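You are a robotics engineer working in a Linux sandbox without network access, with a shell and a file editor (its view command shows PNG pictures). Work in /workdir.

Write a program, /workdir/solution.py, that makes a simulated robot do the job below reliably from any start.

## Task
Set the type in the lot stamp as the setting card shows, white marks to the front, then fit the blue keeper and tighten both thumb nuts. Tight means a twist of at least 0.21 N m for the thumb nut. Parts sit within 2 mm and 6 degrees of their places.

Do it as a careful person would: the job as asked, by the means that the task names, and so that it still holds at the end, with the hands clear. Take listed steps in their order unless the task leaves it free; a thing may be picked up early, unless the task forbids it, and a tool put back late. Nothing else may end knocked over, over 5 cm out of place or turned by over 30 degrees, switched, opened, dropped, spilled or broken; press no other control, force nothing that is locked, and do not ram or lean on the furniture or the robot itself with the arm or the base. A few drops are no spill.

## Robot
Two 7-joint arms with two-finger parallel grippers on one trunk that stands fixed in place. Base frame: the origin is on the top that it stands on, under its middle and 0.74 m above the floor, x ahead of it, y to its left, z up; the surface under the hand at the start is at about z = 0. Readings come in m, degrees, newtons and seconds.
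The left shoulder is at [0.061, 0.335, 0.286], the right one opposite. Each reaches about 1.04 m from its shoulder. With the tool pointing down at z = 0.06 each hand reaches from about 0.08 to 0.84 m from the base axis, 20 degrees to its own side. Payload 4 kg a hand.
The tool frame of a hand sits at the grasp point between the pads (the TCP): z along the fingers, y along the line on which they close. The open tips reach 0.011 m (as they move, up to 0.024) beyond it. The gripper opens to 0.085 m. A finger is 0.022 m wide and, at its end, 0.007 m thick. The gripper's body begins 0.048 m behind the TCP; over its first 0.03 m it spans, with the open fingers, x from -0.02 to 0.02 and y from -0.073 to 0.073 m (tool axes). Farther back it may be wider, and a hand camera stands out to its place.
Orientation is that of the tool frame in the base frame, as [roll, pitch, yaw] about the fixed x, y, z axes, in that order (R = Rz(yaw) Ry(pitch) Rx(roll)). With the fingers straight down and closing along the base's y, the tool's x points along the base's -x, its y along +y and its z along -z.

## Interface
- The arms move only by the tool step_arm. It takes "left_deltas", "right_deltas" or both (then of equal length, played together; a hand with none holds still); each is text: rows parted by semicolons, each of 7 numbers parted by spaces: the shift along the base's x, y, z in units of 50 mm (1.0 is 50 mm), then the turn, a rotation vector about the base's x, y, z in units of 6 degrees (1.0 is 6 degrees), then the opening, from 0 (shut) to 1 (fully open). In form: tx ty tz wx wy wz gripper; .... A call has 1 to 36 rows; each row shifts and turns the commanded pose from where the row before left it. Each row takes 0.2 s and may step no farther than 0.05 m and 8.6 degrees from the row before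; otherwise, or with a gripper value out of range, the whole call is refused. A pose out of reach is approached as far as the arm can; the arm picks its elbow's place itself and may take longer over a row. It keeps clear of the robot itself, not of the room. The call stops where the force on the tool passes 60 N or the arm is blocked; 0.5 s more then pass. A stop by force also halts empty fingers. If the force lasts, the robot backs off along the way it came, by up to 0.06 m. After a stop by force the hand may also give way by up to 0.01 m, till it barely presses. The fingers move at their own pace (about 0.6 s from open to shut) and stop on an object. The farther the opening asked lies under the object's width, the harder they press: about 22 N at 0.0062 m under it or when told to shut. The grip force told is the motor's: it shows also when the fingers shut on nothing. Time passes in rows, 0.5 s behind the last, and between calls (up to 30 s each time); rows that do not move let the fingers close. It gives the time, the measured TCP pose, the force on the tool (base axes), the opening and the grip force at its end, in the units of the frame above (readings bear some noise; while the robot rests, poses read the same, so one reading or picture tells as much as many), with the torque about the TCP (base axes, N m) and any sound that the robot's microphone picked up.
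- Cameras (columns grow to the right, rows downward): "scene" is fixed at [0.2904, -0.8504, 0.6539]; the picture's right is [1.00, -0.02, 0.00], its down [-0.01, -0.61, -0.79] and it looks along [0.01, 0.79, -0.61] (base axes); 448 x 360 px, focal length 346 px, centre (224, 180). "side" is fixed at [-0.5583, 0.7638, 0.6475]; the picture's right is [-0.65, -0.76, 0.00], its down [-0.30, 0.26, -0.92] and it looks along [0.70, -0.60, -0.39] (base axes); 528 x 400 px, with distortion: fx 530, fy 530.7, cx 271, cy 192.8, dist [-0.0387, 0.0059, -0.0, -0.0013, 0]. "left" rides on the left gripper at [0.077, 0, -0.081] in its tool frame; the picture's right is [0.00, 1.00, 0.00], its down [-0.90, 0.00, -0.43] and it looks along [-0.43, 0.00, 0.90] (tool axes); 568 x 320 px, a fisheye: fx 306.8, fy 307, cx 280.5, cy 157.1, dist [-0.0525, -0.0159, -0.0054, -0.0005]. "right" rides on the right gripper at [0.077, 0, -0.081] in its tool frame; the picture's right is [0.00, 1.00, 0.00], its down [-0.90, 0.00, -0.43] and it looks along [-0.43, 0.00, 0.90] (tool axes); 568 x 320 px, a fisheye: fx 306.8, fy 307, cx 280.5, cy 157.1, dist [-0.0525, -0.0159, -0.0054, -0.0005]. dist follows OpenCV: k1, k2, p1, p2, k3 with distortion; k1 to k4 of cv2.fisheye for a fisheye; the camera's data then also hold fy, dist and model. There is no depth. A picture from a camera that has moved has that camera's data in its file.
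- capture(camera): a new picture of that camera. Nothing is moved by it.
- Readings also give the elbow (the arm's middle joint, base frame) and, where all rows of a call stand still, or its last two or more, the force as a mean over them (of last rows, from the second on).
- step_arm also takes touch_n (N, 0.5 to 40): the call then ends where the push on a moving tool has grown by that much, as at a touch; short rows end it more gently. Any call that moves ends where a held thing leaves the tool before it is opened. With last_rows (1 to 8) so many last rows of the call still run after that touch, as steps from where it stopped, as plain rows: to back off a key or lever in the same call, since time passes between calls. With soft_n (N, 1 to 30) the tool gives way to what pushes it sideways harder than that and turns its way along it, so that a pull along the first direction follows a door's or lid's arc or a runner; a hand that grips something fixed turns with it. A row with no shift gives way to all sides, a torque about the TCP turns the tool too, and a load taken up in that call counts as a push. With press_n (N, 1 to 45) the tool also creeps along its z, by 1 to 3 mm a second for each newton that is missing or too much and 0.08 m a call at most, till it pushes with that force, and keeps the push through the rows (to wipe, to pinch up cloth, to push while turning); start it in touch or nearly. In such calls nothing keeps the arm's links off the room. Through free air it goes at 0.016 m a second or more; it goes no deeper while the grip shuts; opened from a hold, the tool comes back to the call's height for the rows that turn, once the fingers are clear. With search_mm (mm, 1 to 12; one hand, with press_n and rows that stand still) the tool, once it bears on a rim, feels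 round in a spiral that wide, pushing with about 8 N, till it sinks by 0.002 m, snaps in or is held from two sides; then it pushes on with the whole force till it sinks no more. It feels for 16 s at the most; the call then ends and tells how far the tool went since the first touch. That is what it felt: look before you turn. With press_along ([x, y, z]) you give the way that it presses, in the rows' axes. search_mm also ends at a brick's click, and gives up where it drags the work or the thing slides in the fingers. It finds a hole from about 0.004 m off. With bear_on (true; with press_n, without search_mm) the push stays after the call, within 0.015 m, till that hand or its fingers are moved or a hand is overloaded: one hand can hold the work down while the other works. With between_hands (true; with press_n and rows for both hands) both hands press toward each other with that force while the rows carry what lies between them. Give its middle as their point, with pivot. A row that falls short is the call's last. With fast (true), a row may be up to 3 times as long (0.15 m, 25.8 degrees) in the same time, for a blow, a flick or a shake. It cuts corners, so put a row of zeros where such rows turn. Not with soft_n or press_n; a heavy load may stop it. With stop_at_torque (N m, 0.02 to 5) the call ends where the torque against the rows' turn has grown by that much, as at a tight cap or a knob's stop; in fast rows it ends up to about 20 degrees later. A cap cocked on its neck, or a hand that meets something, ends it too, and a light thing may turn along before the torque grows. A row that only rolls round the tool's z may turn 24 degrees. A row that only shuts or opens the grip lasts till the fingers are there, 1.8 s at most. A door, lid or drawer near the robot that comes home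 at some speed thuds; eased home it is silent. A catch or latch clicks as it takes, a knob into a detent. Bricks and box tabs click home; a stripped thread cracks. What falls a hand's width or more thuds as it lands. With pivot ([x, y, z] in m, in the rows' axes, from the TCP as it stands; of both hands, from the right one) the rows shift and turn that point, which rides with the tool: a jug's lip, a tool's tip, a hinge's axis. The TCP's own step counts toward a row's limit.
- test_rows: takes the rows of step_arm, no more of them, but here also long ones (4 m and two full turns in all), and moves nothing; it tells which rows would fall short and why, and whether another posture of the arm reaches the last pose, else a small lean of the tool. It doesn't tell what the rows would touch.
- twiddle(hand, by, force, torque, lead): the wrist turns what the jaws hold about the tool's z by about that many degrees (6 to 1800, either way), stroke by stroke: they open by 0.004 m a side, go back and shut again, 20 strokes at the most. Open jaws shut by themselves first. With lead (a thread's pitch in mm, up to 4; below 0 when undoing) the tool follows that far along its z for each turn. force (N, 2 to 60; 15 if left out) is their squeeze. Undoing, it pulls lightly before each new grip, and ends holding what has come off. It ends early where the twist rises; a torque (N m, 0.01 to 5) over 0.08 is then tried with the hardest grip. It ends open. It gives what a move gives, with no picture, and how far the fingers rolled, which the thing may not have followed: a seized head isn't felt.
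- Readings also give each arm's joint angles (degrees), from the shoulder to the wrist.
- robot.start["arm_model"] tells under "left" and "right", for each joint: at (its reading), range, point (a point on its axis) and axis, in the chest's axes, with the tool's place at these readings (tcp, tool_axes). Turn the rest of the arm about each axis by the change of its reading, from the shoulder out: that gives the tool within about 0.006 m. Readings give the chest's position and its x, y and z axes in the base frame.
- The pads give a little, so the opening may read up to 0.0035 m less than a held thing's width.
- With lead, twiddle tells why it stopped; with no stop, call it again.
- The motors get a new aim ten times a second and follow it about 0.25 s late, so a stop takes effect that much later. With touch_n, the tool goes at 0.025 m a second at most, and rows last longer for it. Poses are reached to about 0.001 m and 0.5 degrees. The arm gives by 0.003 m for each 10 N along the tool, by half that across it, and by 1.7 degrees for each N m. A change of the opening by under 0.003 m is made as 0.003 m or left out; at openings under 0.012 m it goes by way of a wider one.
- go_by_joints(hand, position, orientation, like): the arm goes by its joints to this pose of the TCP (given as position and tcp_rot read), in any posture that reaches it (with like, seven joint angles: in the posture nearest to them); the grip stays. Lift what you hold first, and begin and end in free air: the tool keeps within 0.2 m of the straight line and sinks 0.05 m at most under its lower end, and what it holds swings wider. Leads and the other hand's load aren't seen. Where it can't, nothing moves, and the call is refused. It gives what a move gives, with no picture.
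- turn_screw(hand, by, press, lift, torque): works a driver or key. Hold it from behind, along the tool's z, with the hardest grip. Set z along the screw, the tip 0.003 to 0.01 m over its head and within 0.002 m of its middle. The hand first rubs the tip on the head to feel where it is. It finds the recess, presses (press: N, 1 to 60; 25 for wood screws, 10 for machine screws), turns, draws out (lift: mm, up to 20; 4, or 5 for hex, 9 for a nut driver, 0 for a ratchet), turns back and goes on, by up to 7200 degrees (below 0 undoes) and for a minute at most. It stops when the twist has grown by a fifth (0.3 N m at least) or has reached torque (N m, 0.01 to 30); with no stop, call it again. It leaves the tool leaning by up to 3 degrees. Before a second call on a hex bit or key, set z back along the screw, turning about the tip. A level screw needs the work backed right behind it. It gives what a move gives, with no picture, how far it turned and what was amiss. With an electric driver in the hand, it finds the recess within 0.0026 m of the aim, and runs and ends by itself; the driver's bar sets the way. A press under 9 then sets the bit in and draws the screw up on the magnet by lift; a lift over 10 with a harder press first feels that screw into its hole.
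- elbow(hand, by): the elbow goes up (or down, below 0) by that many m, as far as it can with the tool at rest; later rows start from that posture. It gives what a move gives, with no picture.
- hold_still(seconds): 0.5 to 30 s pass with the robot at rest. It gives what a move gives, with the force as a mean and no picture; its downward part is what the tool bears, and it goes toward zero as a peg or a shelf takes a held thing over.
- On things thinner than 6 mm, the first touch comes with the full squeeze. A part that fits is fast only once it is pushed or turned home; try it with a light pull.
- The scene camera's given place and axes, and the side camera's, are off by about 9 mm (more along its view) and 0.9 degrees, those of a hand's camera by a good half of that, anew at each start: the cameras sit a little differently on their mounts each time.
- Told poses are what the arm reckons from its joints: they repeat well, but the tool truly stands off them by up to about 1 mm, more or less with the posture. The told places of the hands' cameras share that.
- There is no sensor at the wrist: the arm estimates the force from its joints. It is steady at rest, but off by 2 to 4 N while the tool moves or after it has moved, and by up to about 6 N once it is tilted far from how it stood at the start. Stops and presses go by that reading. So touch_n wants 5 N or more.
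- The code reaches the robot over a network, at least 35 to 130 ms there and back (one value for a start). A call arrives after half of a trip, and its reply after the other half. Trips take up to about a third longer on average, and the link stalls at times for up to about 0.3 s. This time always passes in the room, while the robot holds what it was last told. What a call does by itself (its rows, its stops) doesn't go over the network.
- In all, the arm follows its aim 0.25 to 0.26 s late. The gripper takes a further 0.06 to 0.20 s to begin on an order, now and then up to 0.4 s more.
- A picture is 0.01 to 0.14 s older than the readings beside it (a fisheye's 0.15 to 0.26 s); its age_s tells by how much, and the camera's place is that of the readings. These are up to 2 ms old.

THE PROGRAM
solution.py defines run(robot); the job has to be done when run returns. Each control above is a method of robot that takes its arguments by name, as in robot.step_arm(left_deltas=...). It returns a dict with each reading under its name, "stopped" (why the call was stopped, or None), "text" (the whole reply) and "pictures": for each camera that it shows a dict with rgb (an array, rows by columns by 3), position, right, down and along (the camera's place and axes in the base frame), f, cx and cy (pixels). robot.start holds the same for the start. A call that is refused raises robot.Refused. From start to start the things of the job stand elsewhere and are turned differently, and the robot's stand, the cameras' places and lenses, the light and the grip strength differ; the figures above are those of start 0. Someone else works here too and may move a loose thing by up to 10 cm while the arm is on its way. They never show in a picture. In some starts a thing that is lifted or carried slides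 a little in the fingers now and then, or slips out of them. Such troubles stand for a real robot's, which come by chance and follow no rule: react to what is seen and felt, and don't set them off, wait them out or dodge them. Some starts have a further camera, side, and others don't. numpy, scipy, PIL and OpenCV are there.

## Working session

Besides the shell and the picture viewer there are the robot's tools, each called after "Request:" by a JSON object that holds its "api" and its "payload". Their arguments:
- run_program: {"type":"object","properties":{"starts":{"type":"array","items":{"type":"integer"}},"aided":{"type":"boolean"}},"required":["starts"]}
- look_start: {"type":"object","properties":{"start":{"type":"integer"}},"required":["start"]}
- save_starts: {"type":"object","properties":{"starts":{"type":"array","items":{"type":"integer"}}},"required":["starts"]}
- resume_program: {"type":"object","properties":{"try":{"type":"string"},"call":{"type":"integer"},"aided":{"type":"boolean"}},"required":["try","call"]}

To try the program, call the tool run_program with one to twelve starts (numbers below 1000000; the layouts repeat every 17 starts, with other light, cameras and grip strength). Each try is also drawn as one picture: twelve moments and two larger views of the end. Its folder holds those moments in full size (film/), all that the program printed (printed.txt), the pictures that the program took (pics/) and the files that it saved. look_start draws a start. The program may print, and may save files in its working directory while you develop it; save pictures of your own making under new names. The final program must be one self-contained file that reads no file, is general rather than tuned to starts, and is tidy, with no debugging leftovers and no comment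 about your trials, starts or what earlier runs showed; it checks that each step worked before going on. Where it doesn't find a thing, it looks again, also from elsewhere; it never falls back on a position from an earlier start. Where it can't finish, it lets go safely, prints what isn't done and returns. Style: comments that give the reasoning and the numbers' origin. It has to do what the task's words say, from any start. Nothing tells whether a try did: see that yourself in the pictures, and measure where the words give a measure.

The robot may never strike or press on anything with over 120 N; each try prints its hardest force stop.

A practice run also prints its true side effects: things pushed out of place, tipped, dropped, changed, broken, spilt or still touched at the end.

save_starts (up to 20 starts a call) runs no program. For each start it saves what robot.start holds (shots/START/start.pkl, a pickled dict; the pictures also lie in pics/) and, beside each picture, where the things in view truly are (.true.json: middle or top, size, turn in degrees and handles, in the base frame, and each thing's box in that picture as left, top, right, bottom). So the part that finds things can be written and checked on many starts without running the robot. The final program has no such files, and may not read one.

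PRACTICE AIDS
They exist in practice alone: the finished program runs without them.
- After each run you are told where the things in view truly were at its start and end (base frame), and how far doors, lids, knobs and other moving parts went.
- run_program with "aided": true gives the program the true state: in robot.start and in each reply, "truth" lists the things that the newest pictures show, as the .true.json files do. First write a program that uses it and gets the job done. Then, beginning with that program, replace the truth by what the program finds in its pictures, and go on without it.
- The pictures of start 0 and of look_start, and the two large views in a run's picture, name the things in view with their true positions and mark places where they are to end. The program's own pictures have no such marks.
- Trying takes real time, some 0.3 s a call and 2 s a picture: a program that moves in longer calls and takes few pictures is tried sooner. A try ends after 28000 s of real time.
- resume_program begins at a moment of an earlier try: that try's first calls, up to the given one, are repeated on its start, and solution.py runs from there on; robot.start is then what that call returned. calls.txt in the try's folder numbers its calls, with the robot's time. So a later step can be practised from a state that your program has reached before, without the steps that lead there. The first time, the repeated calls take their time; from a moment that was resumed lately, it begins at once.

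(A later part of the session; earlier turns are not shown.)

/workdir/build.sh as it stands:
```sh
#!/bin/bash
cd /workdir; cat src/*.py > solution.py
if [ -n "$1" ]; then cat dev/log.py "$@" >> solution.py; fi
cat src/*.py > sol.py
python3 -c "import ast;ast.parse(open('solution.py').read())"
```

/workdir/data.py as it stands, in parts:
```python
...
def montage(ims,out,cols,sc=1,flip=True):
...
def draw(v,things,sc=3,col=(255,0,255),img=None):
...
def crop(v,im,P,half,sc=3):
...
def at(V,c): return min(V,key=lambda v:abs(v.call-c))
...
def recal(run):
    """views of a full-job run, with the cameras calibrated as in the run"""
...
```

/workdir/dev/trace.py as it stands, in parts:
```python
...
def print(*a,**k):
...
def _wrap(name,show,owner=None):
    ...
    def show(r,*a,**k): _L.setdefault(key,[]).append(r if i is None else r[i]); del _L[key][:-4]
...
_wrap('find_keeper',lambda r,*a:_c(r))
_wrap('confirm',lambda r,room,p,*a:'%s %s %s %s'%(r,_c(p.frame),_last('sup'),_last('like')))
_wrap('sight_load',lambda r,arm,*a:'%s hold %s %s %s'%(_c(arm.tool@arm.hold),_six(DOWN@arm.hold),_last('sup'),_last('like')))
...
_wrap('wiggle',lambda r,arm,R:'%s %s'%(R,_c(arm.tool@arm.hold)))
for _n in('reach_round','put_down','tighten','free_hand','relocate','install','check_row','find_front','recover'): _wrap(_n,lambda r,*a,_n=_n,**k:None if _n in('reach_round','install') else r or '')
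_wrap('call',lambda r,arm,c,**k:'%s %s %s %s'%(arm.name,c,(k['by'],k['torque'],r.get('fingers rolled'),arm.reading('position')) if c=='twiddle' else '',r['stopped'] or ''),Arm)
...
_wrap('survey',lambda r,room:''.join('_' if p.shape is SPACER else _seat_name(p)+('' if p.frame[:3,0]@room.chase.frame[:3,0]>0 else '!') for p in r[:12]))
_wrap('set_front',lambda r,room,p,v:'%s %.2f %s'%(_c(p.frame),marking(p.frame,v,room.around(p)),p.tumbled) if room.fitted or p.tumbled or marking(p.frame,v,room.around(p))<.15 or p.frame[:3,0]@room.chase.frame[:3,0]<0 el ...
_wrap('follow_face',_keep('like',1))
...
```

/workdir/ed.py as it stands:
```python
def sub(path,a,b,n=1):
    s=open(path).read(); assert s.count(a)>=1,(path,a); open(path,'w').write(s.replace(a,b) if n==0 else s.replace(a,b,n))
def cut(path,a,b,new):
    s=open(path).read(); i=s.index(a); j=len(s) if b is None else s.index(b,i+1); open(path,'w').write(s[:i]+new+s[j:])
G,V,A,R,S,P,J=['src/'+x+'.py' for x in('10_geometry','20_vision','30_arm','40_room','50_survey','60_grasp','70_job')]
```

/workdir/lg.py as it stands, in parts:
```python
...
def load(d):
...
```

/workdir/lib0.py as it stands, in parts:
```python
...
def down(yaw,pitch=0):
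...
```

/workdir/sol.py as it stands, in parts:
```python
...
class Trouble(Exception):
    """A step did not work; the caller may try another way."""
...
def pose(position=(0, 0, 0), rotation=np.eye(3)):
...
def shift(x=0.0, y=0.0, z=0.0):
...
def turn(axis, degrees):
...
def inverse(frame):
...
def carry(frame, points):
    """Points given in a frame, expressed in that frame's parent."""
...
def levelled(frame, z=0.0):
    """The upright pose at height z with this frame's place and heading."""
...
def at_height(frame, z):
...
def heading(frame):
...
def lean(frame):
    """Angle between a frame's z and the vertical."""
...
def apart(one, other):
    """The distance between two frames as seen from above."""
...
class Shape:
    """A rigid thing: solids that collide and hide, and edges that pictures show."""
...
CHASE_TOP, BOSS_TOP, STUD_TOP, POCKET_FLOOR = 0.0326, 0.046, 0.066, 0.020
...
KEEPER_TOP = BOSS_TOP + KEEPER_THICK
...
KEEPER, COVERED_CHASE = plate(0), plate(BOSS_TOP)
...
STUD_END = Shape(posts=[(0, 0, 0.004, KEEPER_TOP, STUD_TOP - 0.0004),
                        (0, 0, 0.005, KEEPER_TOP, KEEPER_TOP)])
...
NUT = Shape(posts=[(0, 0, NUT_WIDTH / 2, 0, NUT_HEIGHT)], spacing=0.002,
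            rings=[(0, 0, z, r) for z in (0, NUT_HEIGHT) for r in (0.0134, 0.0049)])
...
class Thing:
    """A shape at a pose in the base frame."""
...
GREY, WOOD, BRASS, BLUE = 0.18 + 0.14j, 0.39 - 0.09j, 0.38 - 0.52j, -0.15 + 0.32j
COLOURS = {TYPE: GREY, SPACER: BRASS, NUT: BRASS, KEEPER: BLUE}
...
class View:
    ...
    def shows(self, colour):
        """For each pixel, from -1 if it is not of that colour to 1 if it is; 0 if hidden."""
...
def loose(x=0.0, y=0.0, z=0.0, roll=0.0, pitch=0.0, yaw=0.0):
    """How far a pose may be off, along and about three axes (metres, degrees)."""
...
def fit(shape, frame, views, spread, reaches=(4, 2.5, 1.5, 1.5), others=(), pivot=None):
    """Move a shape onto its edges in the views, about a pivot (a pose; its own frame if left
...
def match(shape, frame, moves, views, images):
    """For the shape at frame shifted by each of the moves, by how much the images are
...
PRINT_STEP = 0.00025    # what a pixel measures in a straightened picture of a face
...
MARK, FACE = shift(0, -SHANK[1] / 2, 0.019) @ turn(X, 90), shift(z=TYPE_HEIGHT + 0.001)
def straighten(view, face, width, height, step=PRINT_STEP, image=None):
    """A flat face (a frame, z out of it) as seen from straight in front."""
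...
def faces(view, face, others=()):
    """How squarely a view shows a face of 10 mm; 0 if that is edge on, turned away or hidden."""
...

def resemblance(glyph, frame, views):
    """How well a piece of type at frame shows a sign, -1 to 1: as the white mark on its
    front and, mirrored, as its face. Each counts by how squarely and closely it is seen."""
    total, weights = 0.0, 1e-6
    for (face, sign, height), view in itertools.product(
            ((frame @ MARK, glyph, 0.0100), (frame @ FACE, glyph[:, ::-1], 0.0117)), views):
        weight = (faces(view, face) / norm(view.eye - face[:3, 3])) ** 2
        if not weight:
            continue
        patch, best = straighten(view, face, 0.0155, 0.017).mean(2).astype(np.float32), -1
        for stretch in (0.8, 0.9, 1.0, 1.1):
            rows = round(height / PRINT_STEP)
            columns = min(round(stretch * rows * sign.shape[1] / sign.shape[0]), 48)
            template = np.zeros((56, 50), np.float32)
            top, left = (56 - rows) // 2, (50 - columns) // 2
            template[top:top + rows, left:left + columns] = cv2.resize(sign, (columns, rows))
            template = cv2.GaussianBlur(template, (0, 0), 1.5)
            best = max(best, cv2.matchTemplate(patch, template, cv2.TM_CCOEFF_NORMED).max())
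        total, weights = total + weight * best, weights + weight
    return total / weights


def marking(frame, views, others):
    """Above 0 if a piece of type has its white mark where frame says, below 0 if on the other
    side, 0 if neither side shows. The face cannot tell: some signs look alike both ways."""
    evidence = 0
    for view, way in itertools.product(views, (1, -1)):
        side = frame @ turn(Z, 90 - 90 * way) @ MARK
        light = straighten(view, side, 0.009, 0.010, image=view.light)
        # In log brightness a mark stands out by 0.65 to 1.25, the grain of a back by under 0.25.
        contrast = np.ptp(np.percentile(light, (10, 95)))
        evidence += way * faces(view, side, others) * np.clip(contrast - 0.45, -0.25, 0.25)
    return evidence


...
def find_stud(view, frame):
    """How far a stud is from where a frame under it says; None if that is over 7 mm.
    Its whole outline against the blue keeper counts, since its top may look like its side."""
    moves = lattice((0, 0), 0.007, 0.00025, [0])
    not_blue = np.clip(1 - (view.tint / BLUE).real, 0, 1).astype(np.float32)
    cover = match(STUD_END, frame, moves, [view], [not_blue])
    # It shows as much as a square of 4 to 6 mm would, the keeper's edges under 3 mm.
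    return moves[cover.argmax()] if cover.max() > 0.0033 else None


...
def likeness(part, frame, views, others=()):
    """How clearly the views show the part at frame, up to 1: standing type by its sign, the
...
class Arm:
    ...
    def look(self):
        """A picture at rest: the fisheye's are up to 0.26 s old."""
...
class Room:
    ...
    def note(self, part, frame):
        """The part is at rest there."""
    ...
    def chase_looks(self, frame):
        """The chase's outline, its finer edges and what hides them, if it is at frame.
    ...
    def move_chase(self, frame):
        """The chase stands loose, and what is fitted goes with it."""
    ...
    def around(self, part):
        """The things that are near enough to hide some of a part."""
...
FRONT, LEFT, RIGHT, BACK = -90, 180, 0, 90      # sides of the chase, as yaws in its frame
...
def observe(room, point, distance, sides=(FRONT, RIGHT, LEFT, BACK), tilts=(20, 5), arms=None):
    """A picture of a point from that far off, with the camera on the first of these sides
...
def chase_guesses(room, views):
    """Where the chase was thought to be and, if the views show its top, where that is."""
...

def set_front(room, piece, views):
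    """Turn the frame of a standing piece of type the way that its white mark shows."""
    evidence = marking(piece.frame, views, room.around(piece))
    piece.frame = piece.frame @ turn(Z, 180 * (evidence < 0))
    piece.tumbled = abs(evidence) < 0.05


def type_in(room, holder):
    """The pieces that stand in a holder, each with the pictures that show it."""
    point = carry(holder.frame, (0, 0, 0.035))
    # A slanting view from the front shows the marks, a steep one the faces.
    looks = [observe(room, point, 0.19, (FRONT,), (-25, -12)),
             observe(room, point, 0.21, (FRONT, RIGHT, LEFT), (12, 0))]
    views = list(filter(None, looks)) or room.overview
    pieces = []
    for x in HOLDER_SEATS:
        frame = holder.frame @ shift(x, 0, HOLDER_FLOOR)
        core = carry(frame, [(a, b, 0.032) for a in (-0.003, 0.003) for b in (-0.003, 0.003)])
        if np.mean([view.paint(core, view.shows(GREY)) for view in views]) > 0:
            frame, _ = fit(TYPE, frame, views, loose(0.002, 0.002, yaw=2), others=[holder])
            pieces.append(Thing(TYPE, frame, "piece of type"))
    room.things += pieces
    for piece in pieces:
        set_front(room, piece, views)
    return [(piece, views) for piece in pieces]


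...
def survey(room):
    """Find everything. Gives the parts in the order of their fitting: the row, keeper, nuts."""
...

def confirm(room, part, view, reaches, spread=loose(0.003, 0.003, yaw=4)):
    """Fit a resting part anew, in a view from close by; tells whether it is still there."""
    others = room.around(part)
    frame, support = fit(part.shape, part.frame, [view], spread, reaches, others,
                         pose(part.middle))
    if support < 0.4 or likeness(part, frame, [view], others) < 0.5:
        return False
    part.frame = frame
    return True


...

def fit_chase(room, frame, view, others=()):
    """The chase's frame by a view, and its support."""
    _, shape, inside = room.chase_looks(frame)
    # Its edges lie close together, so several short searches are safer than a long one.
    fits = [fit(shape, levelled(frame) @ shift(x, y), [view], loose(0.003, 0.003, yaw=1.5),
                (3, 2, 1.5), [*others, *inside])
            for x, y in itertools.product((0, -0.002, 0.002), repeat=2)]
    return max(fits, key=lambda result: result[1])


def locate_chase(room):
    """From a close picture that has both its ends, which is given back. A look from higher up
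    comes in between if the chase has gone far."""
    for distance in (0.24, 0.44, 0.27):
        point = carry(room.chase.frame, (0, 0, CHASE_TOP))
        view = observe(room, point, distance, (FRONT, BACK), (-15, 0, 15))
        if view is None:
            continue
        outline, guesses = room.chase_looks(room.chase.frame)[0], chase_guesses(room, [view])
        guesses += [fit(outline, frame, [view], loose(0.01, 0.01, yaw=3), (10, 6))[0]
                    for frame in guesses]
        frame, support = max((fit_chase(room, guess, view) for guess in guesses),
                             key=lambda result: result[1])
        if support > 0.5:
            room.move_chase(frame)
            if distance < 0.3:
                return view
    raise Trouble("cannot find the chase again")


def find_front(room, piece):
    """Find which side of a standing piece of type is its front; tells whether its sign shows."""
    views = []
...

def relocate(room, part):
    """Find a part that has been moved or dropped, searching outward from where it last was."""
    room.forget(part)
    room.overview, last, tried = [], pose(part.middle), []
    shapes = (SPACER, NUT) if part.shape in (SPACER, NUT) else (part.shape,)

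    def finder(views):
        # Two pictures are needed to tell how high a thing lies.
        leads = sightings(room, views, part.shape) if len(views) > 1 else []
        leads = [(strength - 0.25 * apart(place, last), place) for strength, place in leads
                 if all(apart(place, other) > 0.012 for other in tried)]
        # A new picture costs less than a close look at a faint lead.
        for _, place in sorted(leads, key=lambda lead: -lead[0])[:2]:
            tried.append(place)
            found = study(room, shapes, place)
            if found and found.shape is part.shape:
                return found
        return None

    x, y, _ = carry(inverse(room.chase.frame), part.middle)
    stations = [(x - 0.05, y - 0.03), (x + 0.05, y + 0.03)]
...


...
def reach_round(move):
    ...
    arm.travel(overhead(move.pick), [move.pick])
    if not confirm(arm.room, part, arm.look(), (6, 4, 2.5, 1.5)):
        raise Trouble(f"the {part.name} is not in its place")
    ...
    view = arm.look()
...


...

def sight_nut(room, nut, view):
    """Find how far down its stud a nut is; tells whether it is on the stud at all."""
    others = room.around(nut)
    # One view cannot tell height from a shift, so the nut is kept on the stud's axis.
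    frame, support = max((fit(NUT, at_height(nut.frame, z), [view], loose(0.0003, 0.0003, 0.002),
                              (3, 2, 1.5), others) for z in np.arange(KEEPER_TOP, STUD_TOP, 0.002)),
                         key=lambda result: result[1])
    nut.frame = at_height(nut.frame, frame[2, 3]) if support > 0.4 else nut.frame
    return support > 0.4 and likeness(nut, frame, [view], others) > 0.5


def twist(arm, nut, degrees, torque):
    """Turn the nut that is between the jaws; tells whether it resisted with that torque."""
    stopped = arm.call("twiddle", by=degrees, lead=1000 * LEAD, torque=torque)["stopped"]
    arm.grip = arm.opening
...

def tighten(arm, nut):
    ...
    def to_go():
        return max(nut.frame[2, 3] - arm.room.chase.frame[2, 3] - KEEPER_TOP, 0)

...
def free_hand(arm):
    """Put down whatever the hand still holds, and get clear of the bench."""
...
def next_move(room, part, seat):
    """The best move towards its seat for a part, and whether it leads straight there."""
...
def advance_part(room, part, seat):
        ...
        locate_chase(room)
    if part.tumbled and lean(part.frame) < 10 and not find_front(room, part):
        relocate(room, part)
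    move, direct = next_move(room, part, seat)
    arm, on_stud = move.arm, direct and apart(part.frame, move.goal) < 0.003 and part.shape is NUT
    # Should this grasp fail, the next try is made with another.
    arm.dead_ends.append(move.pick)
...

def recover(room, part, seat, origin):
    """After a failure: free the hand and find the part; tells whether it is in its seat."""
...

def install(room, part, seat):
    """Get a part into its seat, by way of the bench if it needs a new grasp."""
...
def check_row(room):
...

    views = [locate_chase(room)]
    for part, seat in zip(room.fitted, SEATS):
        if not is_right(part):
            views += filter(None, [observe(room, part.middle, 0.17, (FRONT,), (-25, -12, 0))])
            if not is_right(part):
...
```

```bash
cd /workdir && python3 - <<'EOF'
import glob,collections,re,numpy as np
D=collections.defaultdict(list)
for f in glob.glob('runs/035*/trace.txt')+glob.glob('runs/031*/trace.txt'):
    kind='?';prev=''
    for l in open(f):
        if ' next_move ' in l: kind='S' if 'spacer' in l else 'N' if 'nut' in l else 'K' if 'keeper' in l else 'T'
        if ' confirm ' in l:
            s=float(l.split('sup')[1].split('like')[0].split()[-1]); k=l.split('like')[1].split()
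            D[kind,'seat' if ' insert ' in prev else 'pick',l.split()[3]].append((s,float(k[-1]) if k else -1))
        prev=l
for k in sorted(D):
    a=np.array(D[k]); print(k,len(a),'sup',np.sort(a[:,0])[:7],'like',np.sort(a[:,1])[:7])
EOF
grep -h sight_load runs/035*/trace.txt | awk '{print $NF}' | sort -n | head -5 | tr '\n' ' '; grep -B3 -A2 wiggle runs/035_start1/trace.txt | cut -c1-150;  grep -h "set_front\|scores" runs/035*/trace.txt | cut -c1-200
```

```text
('?', 'pick', 'True') 1 sup [0.81] like [0.9]
('K', 'pick', 'False') 2 sup [0.14 0.17] like [-1.    0.78]
('K', 'pick', 'True') 12 sup [0.79 0.79 0.8  0.82 0.84 0.87 0.88] like [0.95 0.96 0.97 0.98 0.98 0.98 0.99]
('K', 'seat', 'True') 6 sup [0.93 0.97 0.98 0.99 0.99 1.  ] like [0.98 0.99 0.99 1.   1.   1.  ]
('N', 'pick', 'False') 4 sup [0.   0.   0.21 0.23] like [-1. -1. -1. -1.]
('N', 'pick', 'True') 63 sup [0.54 0.58 0.65 0.7  0.7  0.72 0.77] like [0.96 0.97 0.97 0.98 0.98 0.98 0.99]
('S', 'pick', 'False') 4 sup [0.   0.11 0.14 0.85] like [-1.   -1.   -1.   -0.45]
('S', 'pick', 'True') 57 sup [0.56 0.61 0.66 0.66 0.77 0.79 0.8 ] like [0.74 0.79 0.88 0.93 0.99 0.99 1.  ]
('S', 'seat', 'True') 15 sup [0.89 0.9  0.9  0.91 0.91 0.93 0.95] like [1. 1. 1. 1. 1. 1. 1.]
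('T', 'pick', 'False') 20 sup [0.05 0.28 0.35 0.37 0.38 0.39 0.4 ] like [-1.09 -1.   -1.   -1.   -1.   -1.   -1.  ]
('T', 'pick', 'True') 229 sup [0.48 0.54 0.55 0.57 0.58 0.59 0.61] like [0.53 0.66 0.67 0.68 0.7  0.72 0.72]
('T', 'seat', 'True') 73 sup [0.43 0.53 0.56 0.57 0.59 0.6  0.61] like [0.73 0.76 0.77 0.78 0.79 0.81 0.81]
0.81 0.85 0.86 0.88 0.88  322.9 #192 sight_seat sup 0.84 0.80 0.80 0.81 chase (324.6, 20.1, -90.05)
 325.9 #195 sight_load (-92.9 0.2 36.6|-0.1 0.1) hold (-0.3 -0.7 -41.1|-0.0 -8.1 -0.0) sup  like 0.95
 325.9 #195 sight_seat sup 0.48 0.79 0.24 0.50 chase (324.6, 20.1, -90.04)
 334.3 #197 wiggle 0.0014 (-93.3 -0.2 19.6|0.1 0.1)
 335.9 #198 insert (-93.4 -0.2 19.6|-0.0 0.1) F [-0.6, -1.0, 1.8]
 339.8 #202 confirm True (-93.4 0.4 20.0|0.0 0.0) sup 0.89 like 0.76
--
 536.9 #336 sight_seat sup 0.81 0.83 0.83 0.82 chase (324.9, 20.1, -90.02)
 540.0 #339 sight_load (-8.5 0.3 37.0|-0.1 0.2) hold (-3.8 -0.8 -38.4|-0.0 0.1 -0.0) sup  like 0.97
 540.0 #339 sight_seat sup 0.51 0.80 0.52 0.50 chase (324.6, 20.1, -90.03)
 548.5 #341 wiggle 0.0014 (-8.3 -0.1 20.1|-0.1 0.1)
 549.9 #342 insert (-8.5 -0.1 20.1|-0.1 0.2) F [-1.3, -0.4, 1.0]
 553.9 #346 confirm True (-8.6 0.4 20.0|-0.2 0.0) sup 0.88 like 0.87
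--
 973.5 #575 sight_seat sup 0.99 0.78 0.79 0.78 chase (324.9, 20.2, -90.01)
 976.5 #578 sight_load (42.6 -0.4 37.0|0.1 0.2) hold (-3.3 -0.7 -38.8|-0.0 -0.0 -0.0) sup  like 0.86
 976.5 #578 sight_seat sup 0.34 0.68 0.31 0.31 chase (324.9, 20.2, -90.0)
 984.6 #580 wiggle 0.0014 (42.7 -0.4 20.0|0.0 0.1)
 986.0 #581 insert (42.8 -0.5 20.0|0.1 0.1) F [0.1, -0.4, 1.0]
 989.9 #585 confirm True (42.2 0.2 20.0|0.0 0.0) sup 0.84 like 0.88
 133.8 #105 set_front (216.3 30.1 7.9|-0.7 0.0) 0.11 False
 133.8 #105 set_front (258.0 30.0 7.9|0.1 0.0) 0.11 False
 133.8 #105 set_front (300.2 28.6 7.9|0.9 0.0) 0.12 False
 143.4 #111 set_front (-383.9 -80.0 7.9|-0.1 0.0) 0.00 True
 143.4 #111 set_front (-341.8 -80.0 7.9|-1.0 0.0) 0.00 True
 143.4 #111 set_front (-299.3 -80.5 7.9|1.4 0.0) 0.00 True
 143.4 #111 set_front (-257.9 -80.2 7.9|1.4 0.0) 0.00 True
 143.4 #111 set_front (-216.1 -80.2 7.9|0.8 0.0) 0.00 True
 153.2 #119 set_front (-216.4 30.2 7.9|-0.3 0.0) 0.15 False
 153.2 #119 scores [0.86 0.93 0.81 0.91 0.94 0.88 0.92 0.91 0.89 0.95] margins [0.06 0.2  0.1  0.14 0.26 0.19 0.26 0.3  0.2  0.1 ]
 515.6 #321 set_front (-300.0 -80.4 8.0|1.1 0.0) 0.14 False
 575.6 #356 set_front (-258.0 -80.3 8.0|1.6 0.0) 0.24 False
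 756.2 #449 set_front (39.7 -100.0 0.0|-0.2 0.0) 0.29 False
 806.2 #481 set_front (-215.9 -80.4 8.0|-0.9 0.0) 0.24 False
 855.3 #513 set_front (-342.5 -80.0 8.0|-1.0 0.0) 0.00 True
 950.0 #560 set_front (-40.4 -99.9 0.0|-179.9 0.0) 0.29 False
1108.8 #656 set_front (-88.5 47.7 0.0|1.8 0.0) 0.12 False
 206.0 #99 set_front (216.0 29.1 8.0|-0.2 0.0) 0.11 False
 206.0 #99 set_front (258.0 29.1 8.0|0.4 0.0) 0.11 False
 206.0 #99 set_front (299.7 28.9 8.0|-0.4 0.0) 0.11 False
 225.1 #109 set_front (-384.5 29.9 8.0|0.4 0.0) 0.15 False
 225.1 #109 set_front (-217.0 29.6 8.0|-0.7 0.0) 0.15 False
 233.2 #117 set_front (-385.0 -80.2 8.0|-0.2 0.0) 0.15 False
 233.2 #117 scores [0.83 0.92 0.82 0.9  0.9  0.87 0.9  0.87 0.93 0.9 ] margins [0.05 0.23 0.12 0.1  0.28 0.27 0.26 0.28 0.27 0.11]
 139.6 #85 set_front (216.1 29.8 7.9|-0.5 0.0) 0.10 False
 139.6 #85 set_front (258.0 30.0 7.9|0.9 0.0) 0.11 False
 139.6 #85 set_front (299.7 29.8 7.9|-1.8 0.0) 0.11 False
 153.3 #95 set_front (-383.8 30.1 7.9|-0.6 0.0) 0.15 False
 153.3 #95 set_front (-216.1 30.3 7.9|-1.1 0.0) 0.15 False
 161.2 #103 set_front (-383.9 -79.9 7.9|0.2 0.0) 0.14 False
 161.2 #103 set_front (-215.7 -79.7 7.9|-1.1 0.0) 0.15 False
 161.2 #103 scores [0.84 0.93 0.86 0.92 0.91 0.87 0.9  0.88 0.93 0.91] margins [0.09 0.23 0.13 0.14 0.27 0.24 0.22 0.27 0.25 0.07]
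 117.0 #78 set_front (216.2 30.2 8.1|-0.3 0.0) 0.10 False
 117.0 #78 set_front (258.2 30.0 8.1|0.6 0.0) 0.11 False
 117.0 #78 set_front (300.2 29.8 8.1|0.9 0.0) 0.11 False
 129.0 #88 set_front (-383.7 -80.0 8.1|-0.5 0.0) 0.10 False
 129.0 #88 set_front (-341.6 -79.8 8.1|0.2 0.0) 0.11 False
 129.0 #88 set_front (-299.5 -80.4 8.1|2.2 0.0) 0.11 False
 129.0 #88 set_front (-258.1 -80.0 8.1|0.5 0.0) 0.11 False
 129.0 #88 set_front (-216.3 -80.0 8.1|0.8 0.0) 0.10 False
 136.4 #96 set_front (-383.6 29.4 8.1|0.5 0.0) 0.15 False
 136.4 #96 set_front (-216.4 30.0 8.1|-0.4 0.0) 0.15 False
 136.4 #96 scores [0.86 0.91 0.83 0.89 0.91 0.88 0.9  0.89 0.92 0.92] margins [0.04 0.2  0.11 0.14 0.21 0.18 0.22 0.24 0.19 0.11]
 568.2 #387 set_front (-122.4 -99.7 0.0|-90.9 0.0) 0.33 False
```

```bash
cd /workdir && cat dev/log.py lg.py; cat > replay.py <<'EOF'
import lg
class Replay:
    class Refused(Exception): pass
    def __init__(s,run): s.L=lg.load('runs/'+run); s.start=s.L[0][2]; s.i=0
    def __getattr__(s,name):
        def f(**k):
            s.i+=1; n,_,r=s.L[s.i]; assert n==name,(s.i,n,name)
            if isinstance(r,str): raise s.Refused(r)
            return r
        return f
EOF
cat > t23.py <<'EOF'
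import sys,pickle,sol; from data import *; from replay import Replay
class Done(Exception): pass
run=sys.argv[1]; P=[]; ti=sol.type_in
def type_in(room,h): r=ti(room,h); P.extend(r); return r
sol.type_in=type_in; G=[]; rc=sol.read_card
def read_card(room,c): r=rc(room,c); G.extend(r); return r
sol.read_card=read_card
def stop(*a): raise Done
sol.find_brass=stop
room=Room(Replay(run))
try: sol.survey(room)
except Done: pass
def name(p):
    x,y=carry(inverse(room.chase.frame),p.frame[:3,3])[:2]
    return 'KPR??'[round((x-.216)/.042)] if x>0 else ('12345' if y<-.03 else '7CFGJ')[round((x+.384)/.042)]
out={'glyphs':{c:g for c,g in zip('1KRG_3452_7P',G) if g is not None},'pieces':{}}
for p,W in P:
    out['pieces'][name(p)]=[(k,faces(v,p.frame@f),norm(v.eye-(p.frame@f)[:3,3]),straighten(v,p.frame@f,.0155,.017).mean(2).astype(np.float32)) for v in W for k,f in(('m',MARK),('f',FACE)) if faces(v,p.frame@f)]
pickle.dump(out,open(f'/tmp/gl_{run}.pkl','wb'))
EOF
for r in 035_start{1,3,10,16}; do python3 t23.py $r; done; cat > t24.py <<'EOF'
import pickle,glob; from data import *
ims=[]
for f in sorted(glob.glob('/tmp/gl_*'))[1::2]:
    D=pickle.load(open(f,'rb')); N='1J7KRPFGC3452'
    ims+=[cv2.resize(D['glyphs'][c],None,fx=.8,fy=.8)*255 if c in D['glyphs'] else np.zeros((5,5)) for c in N]
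    for k in 'mf': ims+=[(lambda q:255*(q-q.min())/np.ptp(q))(max([x for x in D['pieces'][c] if x[0]==k],key=lambda x:x[1]/x[2])[3]) for c in N]
montage(ims,'m.png',13,1.5,False)
EOF
python3 t24.py
```

```text
import pickle as _pickle
REPLAY=None
class _Log:
    def __init__(s, robot):
        s._r=robot; s.start=robot.start; s.Refused=robot.Refused; s.f=open('log.pkl','wb'); s.n=0; s.old=[]
        if REPLAY:
            f=open('/workdir/runs/%s/log.pkl'%REPLAY[0],'rb'); s.start=_pickle.load(f)[2]; n=0
            while n<REPLAY[1]:
                s.old.append(_pickle.load(f)); n+=not isinstance(s.old[-1][2],str)
        s.truth=s.start.get('truth')
        _pickle.dump(('start',{},s.start),s.f)
    def __getattr__(s,name):
        f=getattr(s._r,name)
        def call(**k):
            try:
                if s.old:
                    n,k,r=s.old.pop(0); assert n==name,('replay',s.n,n,name)
                    if isinstance(r,str): raise s.Refused(r)
                else: r=f(**k)
            except s.Refused as e:
                _pickle.dump((name,k,str(e)),s.f); print('   REFUSED',name,e); raise
            s.n+=1; s.truth=r.get('truth',s.truth)
            _pickle.dump((name,k,r),s.f); s.f.flush(); return r
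        return call
import pickle,sys,numpy as np
def load(d):
    f=open(d+'/log.pkl','rb'); out=[]
    while True:
        try: out.append(pickle.load(f))
        except EOFError: return out
if __name__=='__main__':
    L=load(sys.argv[1]); a=int(sys.argv[2]) if len(sys.argv)>2 else 0; b=int(sys.argv[3]) if len(sys.argv)>3 else len(L)
    for i,(n,k,r) in list(enumerate(L))[a:b]:
        if isinstance(r,str): print(i,n,k,'REFUSED',r); continue
        h='left' if ('left_deltas' in k or k.get('hand')=='left' or k.get('camera')=='left') else 'right'
        kk={x:(y if not x.endswith('deltas') else y.count(';')+1) for x,y in k.items()}
        if n=='test_rows': print(i,n,kk,r['text'][:260].replace('\n',' ')); continue
        print(i,n,kk,r.get('time'),r.get(h+'_position'),r.get(h+'_tcp_rot'),r.get(h+'_joint angles'),r.get(h+'_force'),r.get(h+'_grip_width'),r.get('stopped'))
```

View /workdir/m.png

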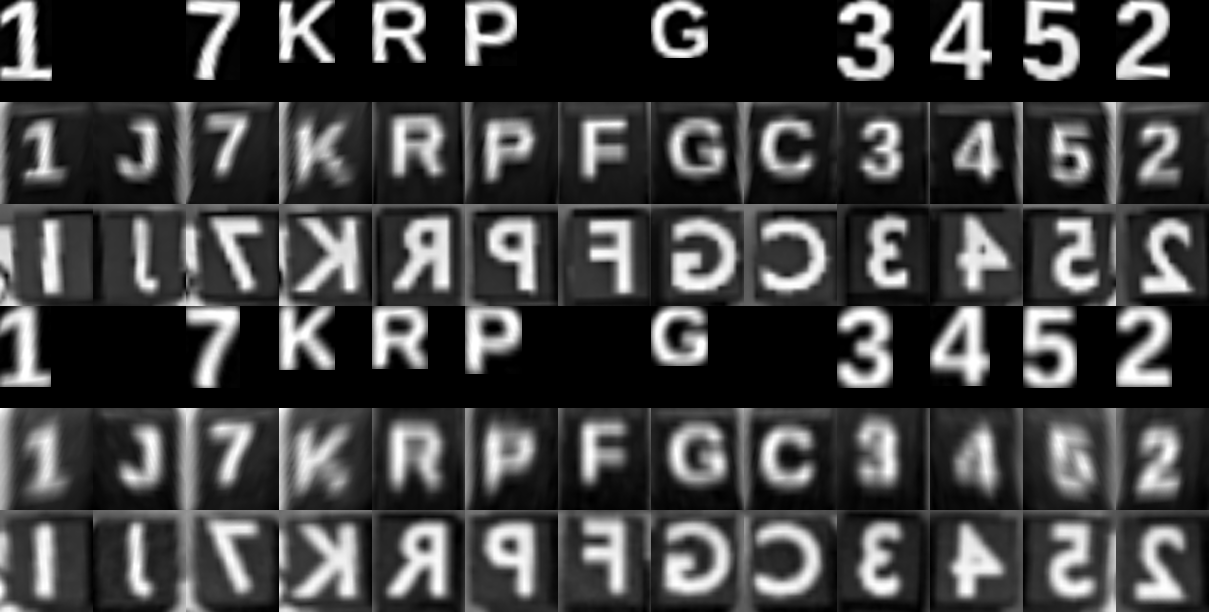

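```bash
cd /workdir && cat > t25.py <<'EOF'
import pickle,glob; from data import *
def sc(patch,sign,height,stretches,blur):
    best=-1
    for stretch in stretches:
        rows = round(height / PRINT_STEP); columns = min(round(stretch * rows * sign.shape[1] / sign.shape[0]), 48)
        t = np.zeros((56, 50), np.float32); top, left = (56 - rows) // 2, (50 - columns) // 2
        t[top:top + rows, left:left + columns] = cv2.resize(sign, (columns, rows))
        best=max(best,cv2.matchTemplate(patch,cv2.GaussianBlur(t,(0,0),blur),cv2.TM_CCOEFF_NORMED).max())
    return best
for f in sorted(glob.glob('/tmp/gl_*')):
    D=pickle.load(open(f,'rb')); N=list(D['pieces']); G=list(D['glyphs']); S={}
    for k,h in (('m',.010),('f',.0117)):
        S[k]=np.array([[ (lambda L:np.average([sc(x[3],D['glyphs'][g][:,::(1 if k=='m' else -1)],h,(.8,.9,1,1.1),1.5) for x in L],weights=[(x[1]/x[2])**2 for x in L]) if L else np.nan)([x for x in D['pieces'][n] if x[0]==k]) for n in N] for g in G])
    S['b']=np.nanmean([S['m'],S['f']],0)
    for k in S:
        M=np.nan_to_num(S[k]); s=''
        for i,g in enumerate(G):
            j=N.index(g); o=[x for x in range(len(N)) if N[x] in 'JCF']; b=max(o,key=lambda x:M[i,x]); s+=' %s %.2f/%s%+.2f'%(g,M[i,j],N[b],M[i,j]-M[i,b]) if g in '1GPR3' else ''
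        print(f[-11:-4],k,s)
EOF
python3 t25.py 2>&1 | grep -v Warn
```

```text
_start1 m  1 0.00/J-0.67 R 0.81/F-0.00 G 0.94/C+0.10 3 0.00/J-0.79 P 0.93/F+0.04
_start1 f  1 0.86/J+0.02 R 0.82/F+0.13 G 0.89/C+0.15 3 0.94/J+0.37 P 0.95/F+0.12
_start1 b  1 0.86/J+0.11 R 0.81/F+0.06 G 0.92/C+0.12 3 0.94/J+0.26 P 0.94/F+0.08
start10 m  1 0.95/J+0.28 R 0.95/F+0.15 G 0.95/C+0.09 3 0.96/J+0.16 P 0.94/F+0.05
start10 f  1 0.80/J-0.02 R 0.80/F+0.13 G 0.89/C+0.11 3 0.89/J+0.33 P 0.90/F+0.13
start10 b  1 0.87/J+0.13 R 0.88/F+0.14 G 0.92/C+0.10 3 0.92/J+0.25 P 0.92/F+0.09
start16 m  1 0.95/F+0.38 R 0.93/F+0.13 G 0.94/C+0.11 3 0.94/J+0.18 P 0.92/F+0.02
start16 f  1 0.81/J-0.02 R 0.85/F+0.14 G 0.91/C+0.16 3 0.91/J+0.32 P 0.91/F+0.09
start16 b  1 0.88/J+0.21 R 0.89/F+0.14 G 0.93/C+0.13 3 0.92/J+0.25 P 0.91/F+0.05
_start3 m  1 0.92/J+0.24 R 0.96/F+0.12 G 0.96/C+0.07 3 0.91/J+0.08 P 0.95/F+0.05
_start3 f  1 0.86/J-0.00 R 0.81/F+0.13 G 0.87/C+0.16 3 0.91/J+0.25 P 0.92/F+0.13
_start3 b  1 0.89/J+0.12 R 0.88/F+0.13 G 0.91/C+0.12 3 0.91/J+0.17 P 0.93/F+0.09
```

```bash
cd /workdir && cat > e.py <<'EOF'
from ed import *
cut(V,'def resemblance(','def marking(','''def print_match(view, face, sign, height):
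    """How well a face shows a sign of that height, -1 to 1. Fonts differ in width."""
    patch, scores = straighten(view, face, 0.0155, 0.017).mean(2).astype(np.float32), []
    for stretch in (0.8, 0.9, 1.0, 1.1):
        rows = round(height / PRINT_STEP)
        columns = min(round(stretch * rows * sign.shape[1] / sign.shape[0]), 48)
        template = np.zeros((56, 50), np.float32)
        top, left = (56 - rows) // 2, (50 - columns) // 2
        template[top:top + rows, left:left + columns] = cv2.resize(sign, (columns, rows))
        template = cv2.GaussianBlur(template, (0, 0), 1.5)
        scores.append(cv2.matchTemplate(patch, template, cv2.TM_CCOEFF_NORMED).max())
    return max(scores)


def resemblance(glyph, frame, views):
    """How well a piece of type at frame shows a sign, -1 to 1. Its mirrored face is seen
    better, but the mark is in the card's own font, so the two count alike."""
    means = []
    for face, sign, height in (frame @ MARK, glyph, 0.0100), (frame @ FACE, glyph[:, ::-1], 0.0117):
        seen = [view for view in views if faces(view, face)]
        weights = [(faces(view, face) / norm(view.eye - face[:3, 3])) ** 2 for view in seen]
        if seen:
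            means.append(np.average([print_match(view, face, sign, height) for view in seen],
                                    weights=weights))
    return np.mean(means or 0)


''')
sub(V,'''    not_blue = np.clip(1 - (view.tint / BLUE).real, 0, 1).astype(np.float32)
    cover = match(STUD_END, frame, moves, [view], [not_blue])''','''    # The nut in the fingers comes right up to the stud in the picture, and must not count.
    brass = cv2.dilate(view.shows(BRASS), np.ones((3, 3))) > 0
    steel = np.clip(1 - (view.tint / BLUE).real, 0, 1) * ~brass
    cover = match(STUD_END, frame, moves, [view], [steel.astype(np.float32)])''')
cut(S,'def set_front(','def type_in(','''def confirm(room, part, view, reaches=(6, 4, 2.5, 1.5), spread=loose(0.003, 0.003, yaw=4)):
    """Fit a resting part anew, in a view from close by; tells whether it is still there."""
    others = room.around(part)
    frame, support = fit(part.shape, part.frame, [view], spread, reaches, others,
                         pose(part.middle))
    # Half the edges of type are black on black; the keeper's nearly all show.
    if support < (0.65 if part.shape is KEEPER else 0.4):
        return False
    if likeness(part, frame, [view], others) < 0.5:
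        return False
    part.frame = frame
    return True


def find_front(room, piece, views):
    """Turn the frame of a standing piece of type the way that its white mark shows. While the
    views show neither its front nor its back, more are added."""
    front = heading(inverse(room.chase.frame) @ piece.frame) + FRONT
    for side in (front, front + 180, None):
        evidence = marking(piece.frame, views, room.around(piece))
        piece.tumbled = abs(evidence) < 0.05
        if not piece.tumbled:
            piece.frame = piece.frame @ turn(Z, 180 * (evidence < 0))
            return
        if side is not None:
            view = observe(room, piece.middle, 0.2, (side, side + 40, side - 40), (-25, -12, 0))
            views += [view] if view and confirm(room, piece, view) else []


''')
sub(S,'''        set_front(room, piece, views)
''','''        find_front(room, piece, views)
''')
sub(S,'views = list(filter(None, looks)) or room.overview','views = list(filter(None, looks)) or list(room.overview)')
cut(J,'def confirm(','def fit_chase(','''def close_look(room, part, frame):
    """A picture of the place where a part would be at frame; None if there is no taking one."""
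    sides = (FRONT, BACK) if part.shape is KEEPER else (RIGHT, FRONT, LEFT, BACK)
    return observe(room, carry(frame, part.shape.middle), 0.2, sides, (0, 15, -15))


def is_at(room, part, frame, view, within, spread=loose(0.003, 0.003, yaw=4)):
    """Whether a view shows the part within so much of a frame; if so, that is noted."""
    last, part.frame = part.frame, frame
    if view and confirm(room, part, view, spread=spread) and apart(part.frame, frame) < within:
        room.note(part, part.frame)
        return True
    part.frame = last
    return False


''')
cut(J,'def locate_chase(','def relocate(','''def locate_chase(room):
    """From a close picture that has both its ends, which is given back; None if it does not
    show. A look from higher up comes in between if the chase has gone far."""
    strays = [thing for thing in room.things if thing.shape in COLOURS and thing not in room.fitted]
    for distance in (0.24, 0.44, 0.27):
        point = carry(room.chase.frame, (0, 0, CHASE_TOP))
        view = observe(room, point, distance, (FRONT, BACK), (-15, 0, 15))
        if view is None:
            continue
        outline, guesses = room.chase_looks(room.chase.frame)[0], chase_guesses(room, [view])
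        guesses += [fit(outline, frame, [view], loose(0.01, 0.01, yaw=3), (10, 6))[0]
                    for frame in guesses]
        frame, support = max((fit_chase(room, guess, view, strays) for guess in guesses),
                             key=lambda result: result[1])
        if support > 0.5:
            room.move_chase(frame)
            if distance < 0.3:
                return view
    return None


''')
sub(J,'''    if not confirm(arm.room, part, arm.look(), (6, 4, 2.5, 1.5)):''','''    if not confirm(arm.room, part, arm.look()):''')
cut(J,'def sight_nut(','def twist(','''def sight_nut(room, nut, view):
    """Find how far down its stud a nut is; tells whether it is on the stud at all. One view
    cannot tell height from a shift, but turning the nut has centred the jaws on it."""
    others = room.around(nut)
    frame, support = max((fit(NUT, levelled(view.tool, z), [view], loose(0.0005, 0.0005, 0.003),
                              (3, 2, 1.5), others) for z in KEEPER_TOP + np.arange(-2, 6) * 0.002),
                         key=lambda result: result[1])
    if support < 0.5 or likeness(nut, frame, [view], others) < 0.5:
        return False
    nut.frame = at_height(nut.frame, max(frame[2, 3], room.chase.frame[2, 3] + KEEPER_TOP))
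    return True


''')
sub(J,'''        return max(nut.frame[2, 3] - arm.room.chase.frame[2, 3] - KEEPER_TOP, 0)''','''        return nut.frame[2, 3] - arm.room.chase.frame[2, 3] - KEEPER_TOP''')
sub(J,'''    if part.tumbled and lean(part.frame) < 10 and not find_front(room, part):
        relocate(room, part)
    move, direct = next_move(room, part, seat)
    arm, on_stud = move.arm, direct and apart(part.frame, move.goal) < 0.003 and part.shape is NUT
''','''    if part.tumbled and lean(part.frame) < 10:
        views = []
        find_front(room, part, views)
        if views and resemblance(part.glyph, part.frame, views) < 0.5:
            relocate(room, part)
    move, direct = next_move(room, part, seat)
    arm, on_stud = move.arm, direct and part.shape is NUT and apart(part.frame, move.goal) < 0.006
''')
cut(J,'def recover(','def install(','''def is_seated(room, part, seat):
    """Whether a new picture shows the part in its seat, or a nut anywhere on its thread."""
    view = close_look(room, part, room.chase.frame @ seat.frame)
    if view is None:
        return False
    # From one posture of the arm to another, things seem to shift by up to 3 mm. So the chase
    # is measured in the same picture, unless the keeper may be hiding it.
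    if part.shape is KEEPER:
        return is_at(room, part, room.chase.frame @ seat.frame, view, 0.005)
    frame, support = fit_chase(room, room.chase.frame, view,
                               [Thing(part.shape, room.chase.frame @ seat.frame)])
    room.move_chase(frame if support > 0.4 else room.chase.frame)
    heights, rise = ((0.002, 0.006), 0.004) if part.shape is NUT else ((0,), 0)
    return any(is_at(room, part, shift(z=z) @ room.chase.frame @ seat.frame, view, 0.002,
                     loose(0.0007, 0.0007, rise, yaw=1)) for z in heights)


def recover(room, part, seat, origin):
    """After a failure: free the hand and find the part; tells whether it is then fitted."""
    for _ in range(2):
        # A part that has slipped once may well fall while it is being put down.
        try:
            free_hand(room.worker)
            break
        except Trouble as trouble:
            print(f"While freeing the hand: {trouble}.")
    else:
        raise Trouble("the hand cannot be freed")
    locate_chase(room)
    if apart(part.frame, room.chase.frame @ seat.frame) < 0.03 and is_seated(room, part, seat):
        return part.shape is not NUT    # which has still to be tightened
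    last = part.frame if part in room.things else origin
    if apart(part.frame, last) > 0.03 or not is_at(room, part, last,
                                                   close_look(room, part, last), 0.01):
        relocate(room, part)
    return False


''')
sub(J,'''    views = [locate_chase(room)]
''','''    views = [locate_chase(room)]
    if views[0] is None:
        raise Trouble("cannot find the chase again")
''')
sub('dev/trace.py',"_wrap('set_front',lambda r,room,p,v:","_wrap('find_front',lambda r,room,p,v:")
sub('dev/trace.py',"marking(p.frame,v,room.around(p))<.15","marking(p.frame,v,room.around(p))<.09")
sub('dev/trace.py',"'check_row','find_front','recover'","'recover','is_seated'")
sub('dev/trace.py',"_wrap('confirm',lambda r,room,p,*a:","_wrap('confirm',lambda r,room,p,*a,**k:")
EOF
python3 e.py && ./build.sh && cat > t14.py <<'EOF'
import sys; from data import *
run=sys.argv[1]
room,V,F=recal(run); L=open(f'runs/{run}/trace.txt').read().split('\n'); ims=[]
for i,l in enumerate(L):
    if 'find_stud' in l:
        c=int(l.split('#')[1].split()[0]); v=at(V,c); x=np.sign(float(L[i-1].split('(')[1].split()[0]))*.122
        fr=F@shift(x); s=find_stud(v,fr); print(run,c,None if s is None else (s@F[:3,:3]*1000).round(1))
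        t=Thing(Shape(posts=[(0,0,.0033,.054,.066)],rings=[(0,0,.066,.0034),(0,0,.054,.0052)],spacing=.0015),pose(s if s is not None else (0,0,0))@fr)
        cv2.imwrite(f'/tmp/st_{run}_{c}.png',crop(v,draw(v,[t],5),t.middle,22,5)[...,::-1])
EOF
rm -f /tmp/st_*; for r in 035_start{1,3,10,16} 031_start{0,11}; do python3 t14.py $r; done; python3 -c "
from data import *; import glob
montage([cv2.imread(f)[...,::-1] for f in sorted(glob.glob('/tmp/st_*'))],'m.png',6,1)"
```

```text
035_start1 776 [-1.2 -0.5  0. ]
035_start1 827 [-0.5 -0.5  0. ]
035_start3 586 [-0.5 -0.   0. ]
035_start3 626 [-0.8  0.5  0. ]
035_start10 827 [ 0.  -0.4  0. ]
035_start10 911 [0.2 0.5 0. ]
035_start16 548 [-0.5 -0.   0. ]
035_start16 594 [-0.   0.5  0. ]
031_start0 617 [-0.  -1.2  0. ]
031_start0 671 [-0.  -1.5  0. ]
031_start11 684 [0.7 0.3 0. ]
031_start11 745 [ 1.  -0.5  0. ][ WARN:0@5.097] global loadsave.cpp:1063 imwrite_ Unsupported depth image for selected encoder is fallbacked to CV_8U.
[ WARN:0@4.154] global loadsave.cpp:1063 imwrite_ Unsupported depth image for selected encoder is fallbacked to CV_8U.
[ WARN:0@4.533] global loadsave.cpp:1063 imwrite_ Unsupported depth image for selected encoder is fallbacked to CV_8U.
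[ WARN:0@5.166] global loadsave.cpp:1063 imwrite_ Unsupported depth image for selected encoder is fallbacked to CV_8U.
[ WARN:0@4.708] global loadsave.cpp:1063 imwrite_ Unsupported depth image for selected encoder is fallbacked to CV_8U.
[ WARN:0@4.207] global loadsave.cpp:1063 imwrite_ Unsupported depth image for selected encoder is fallbacked to CV_8U.
```

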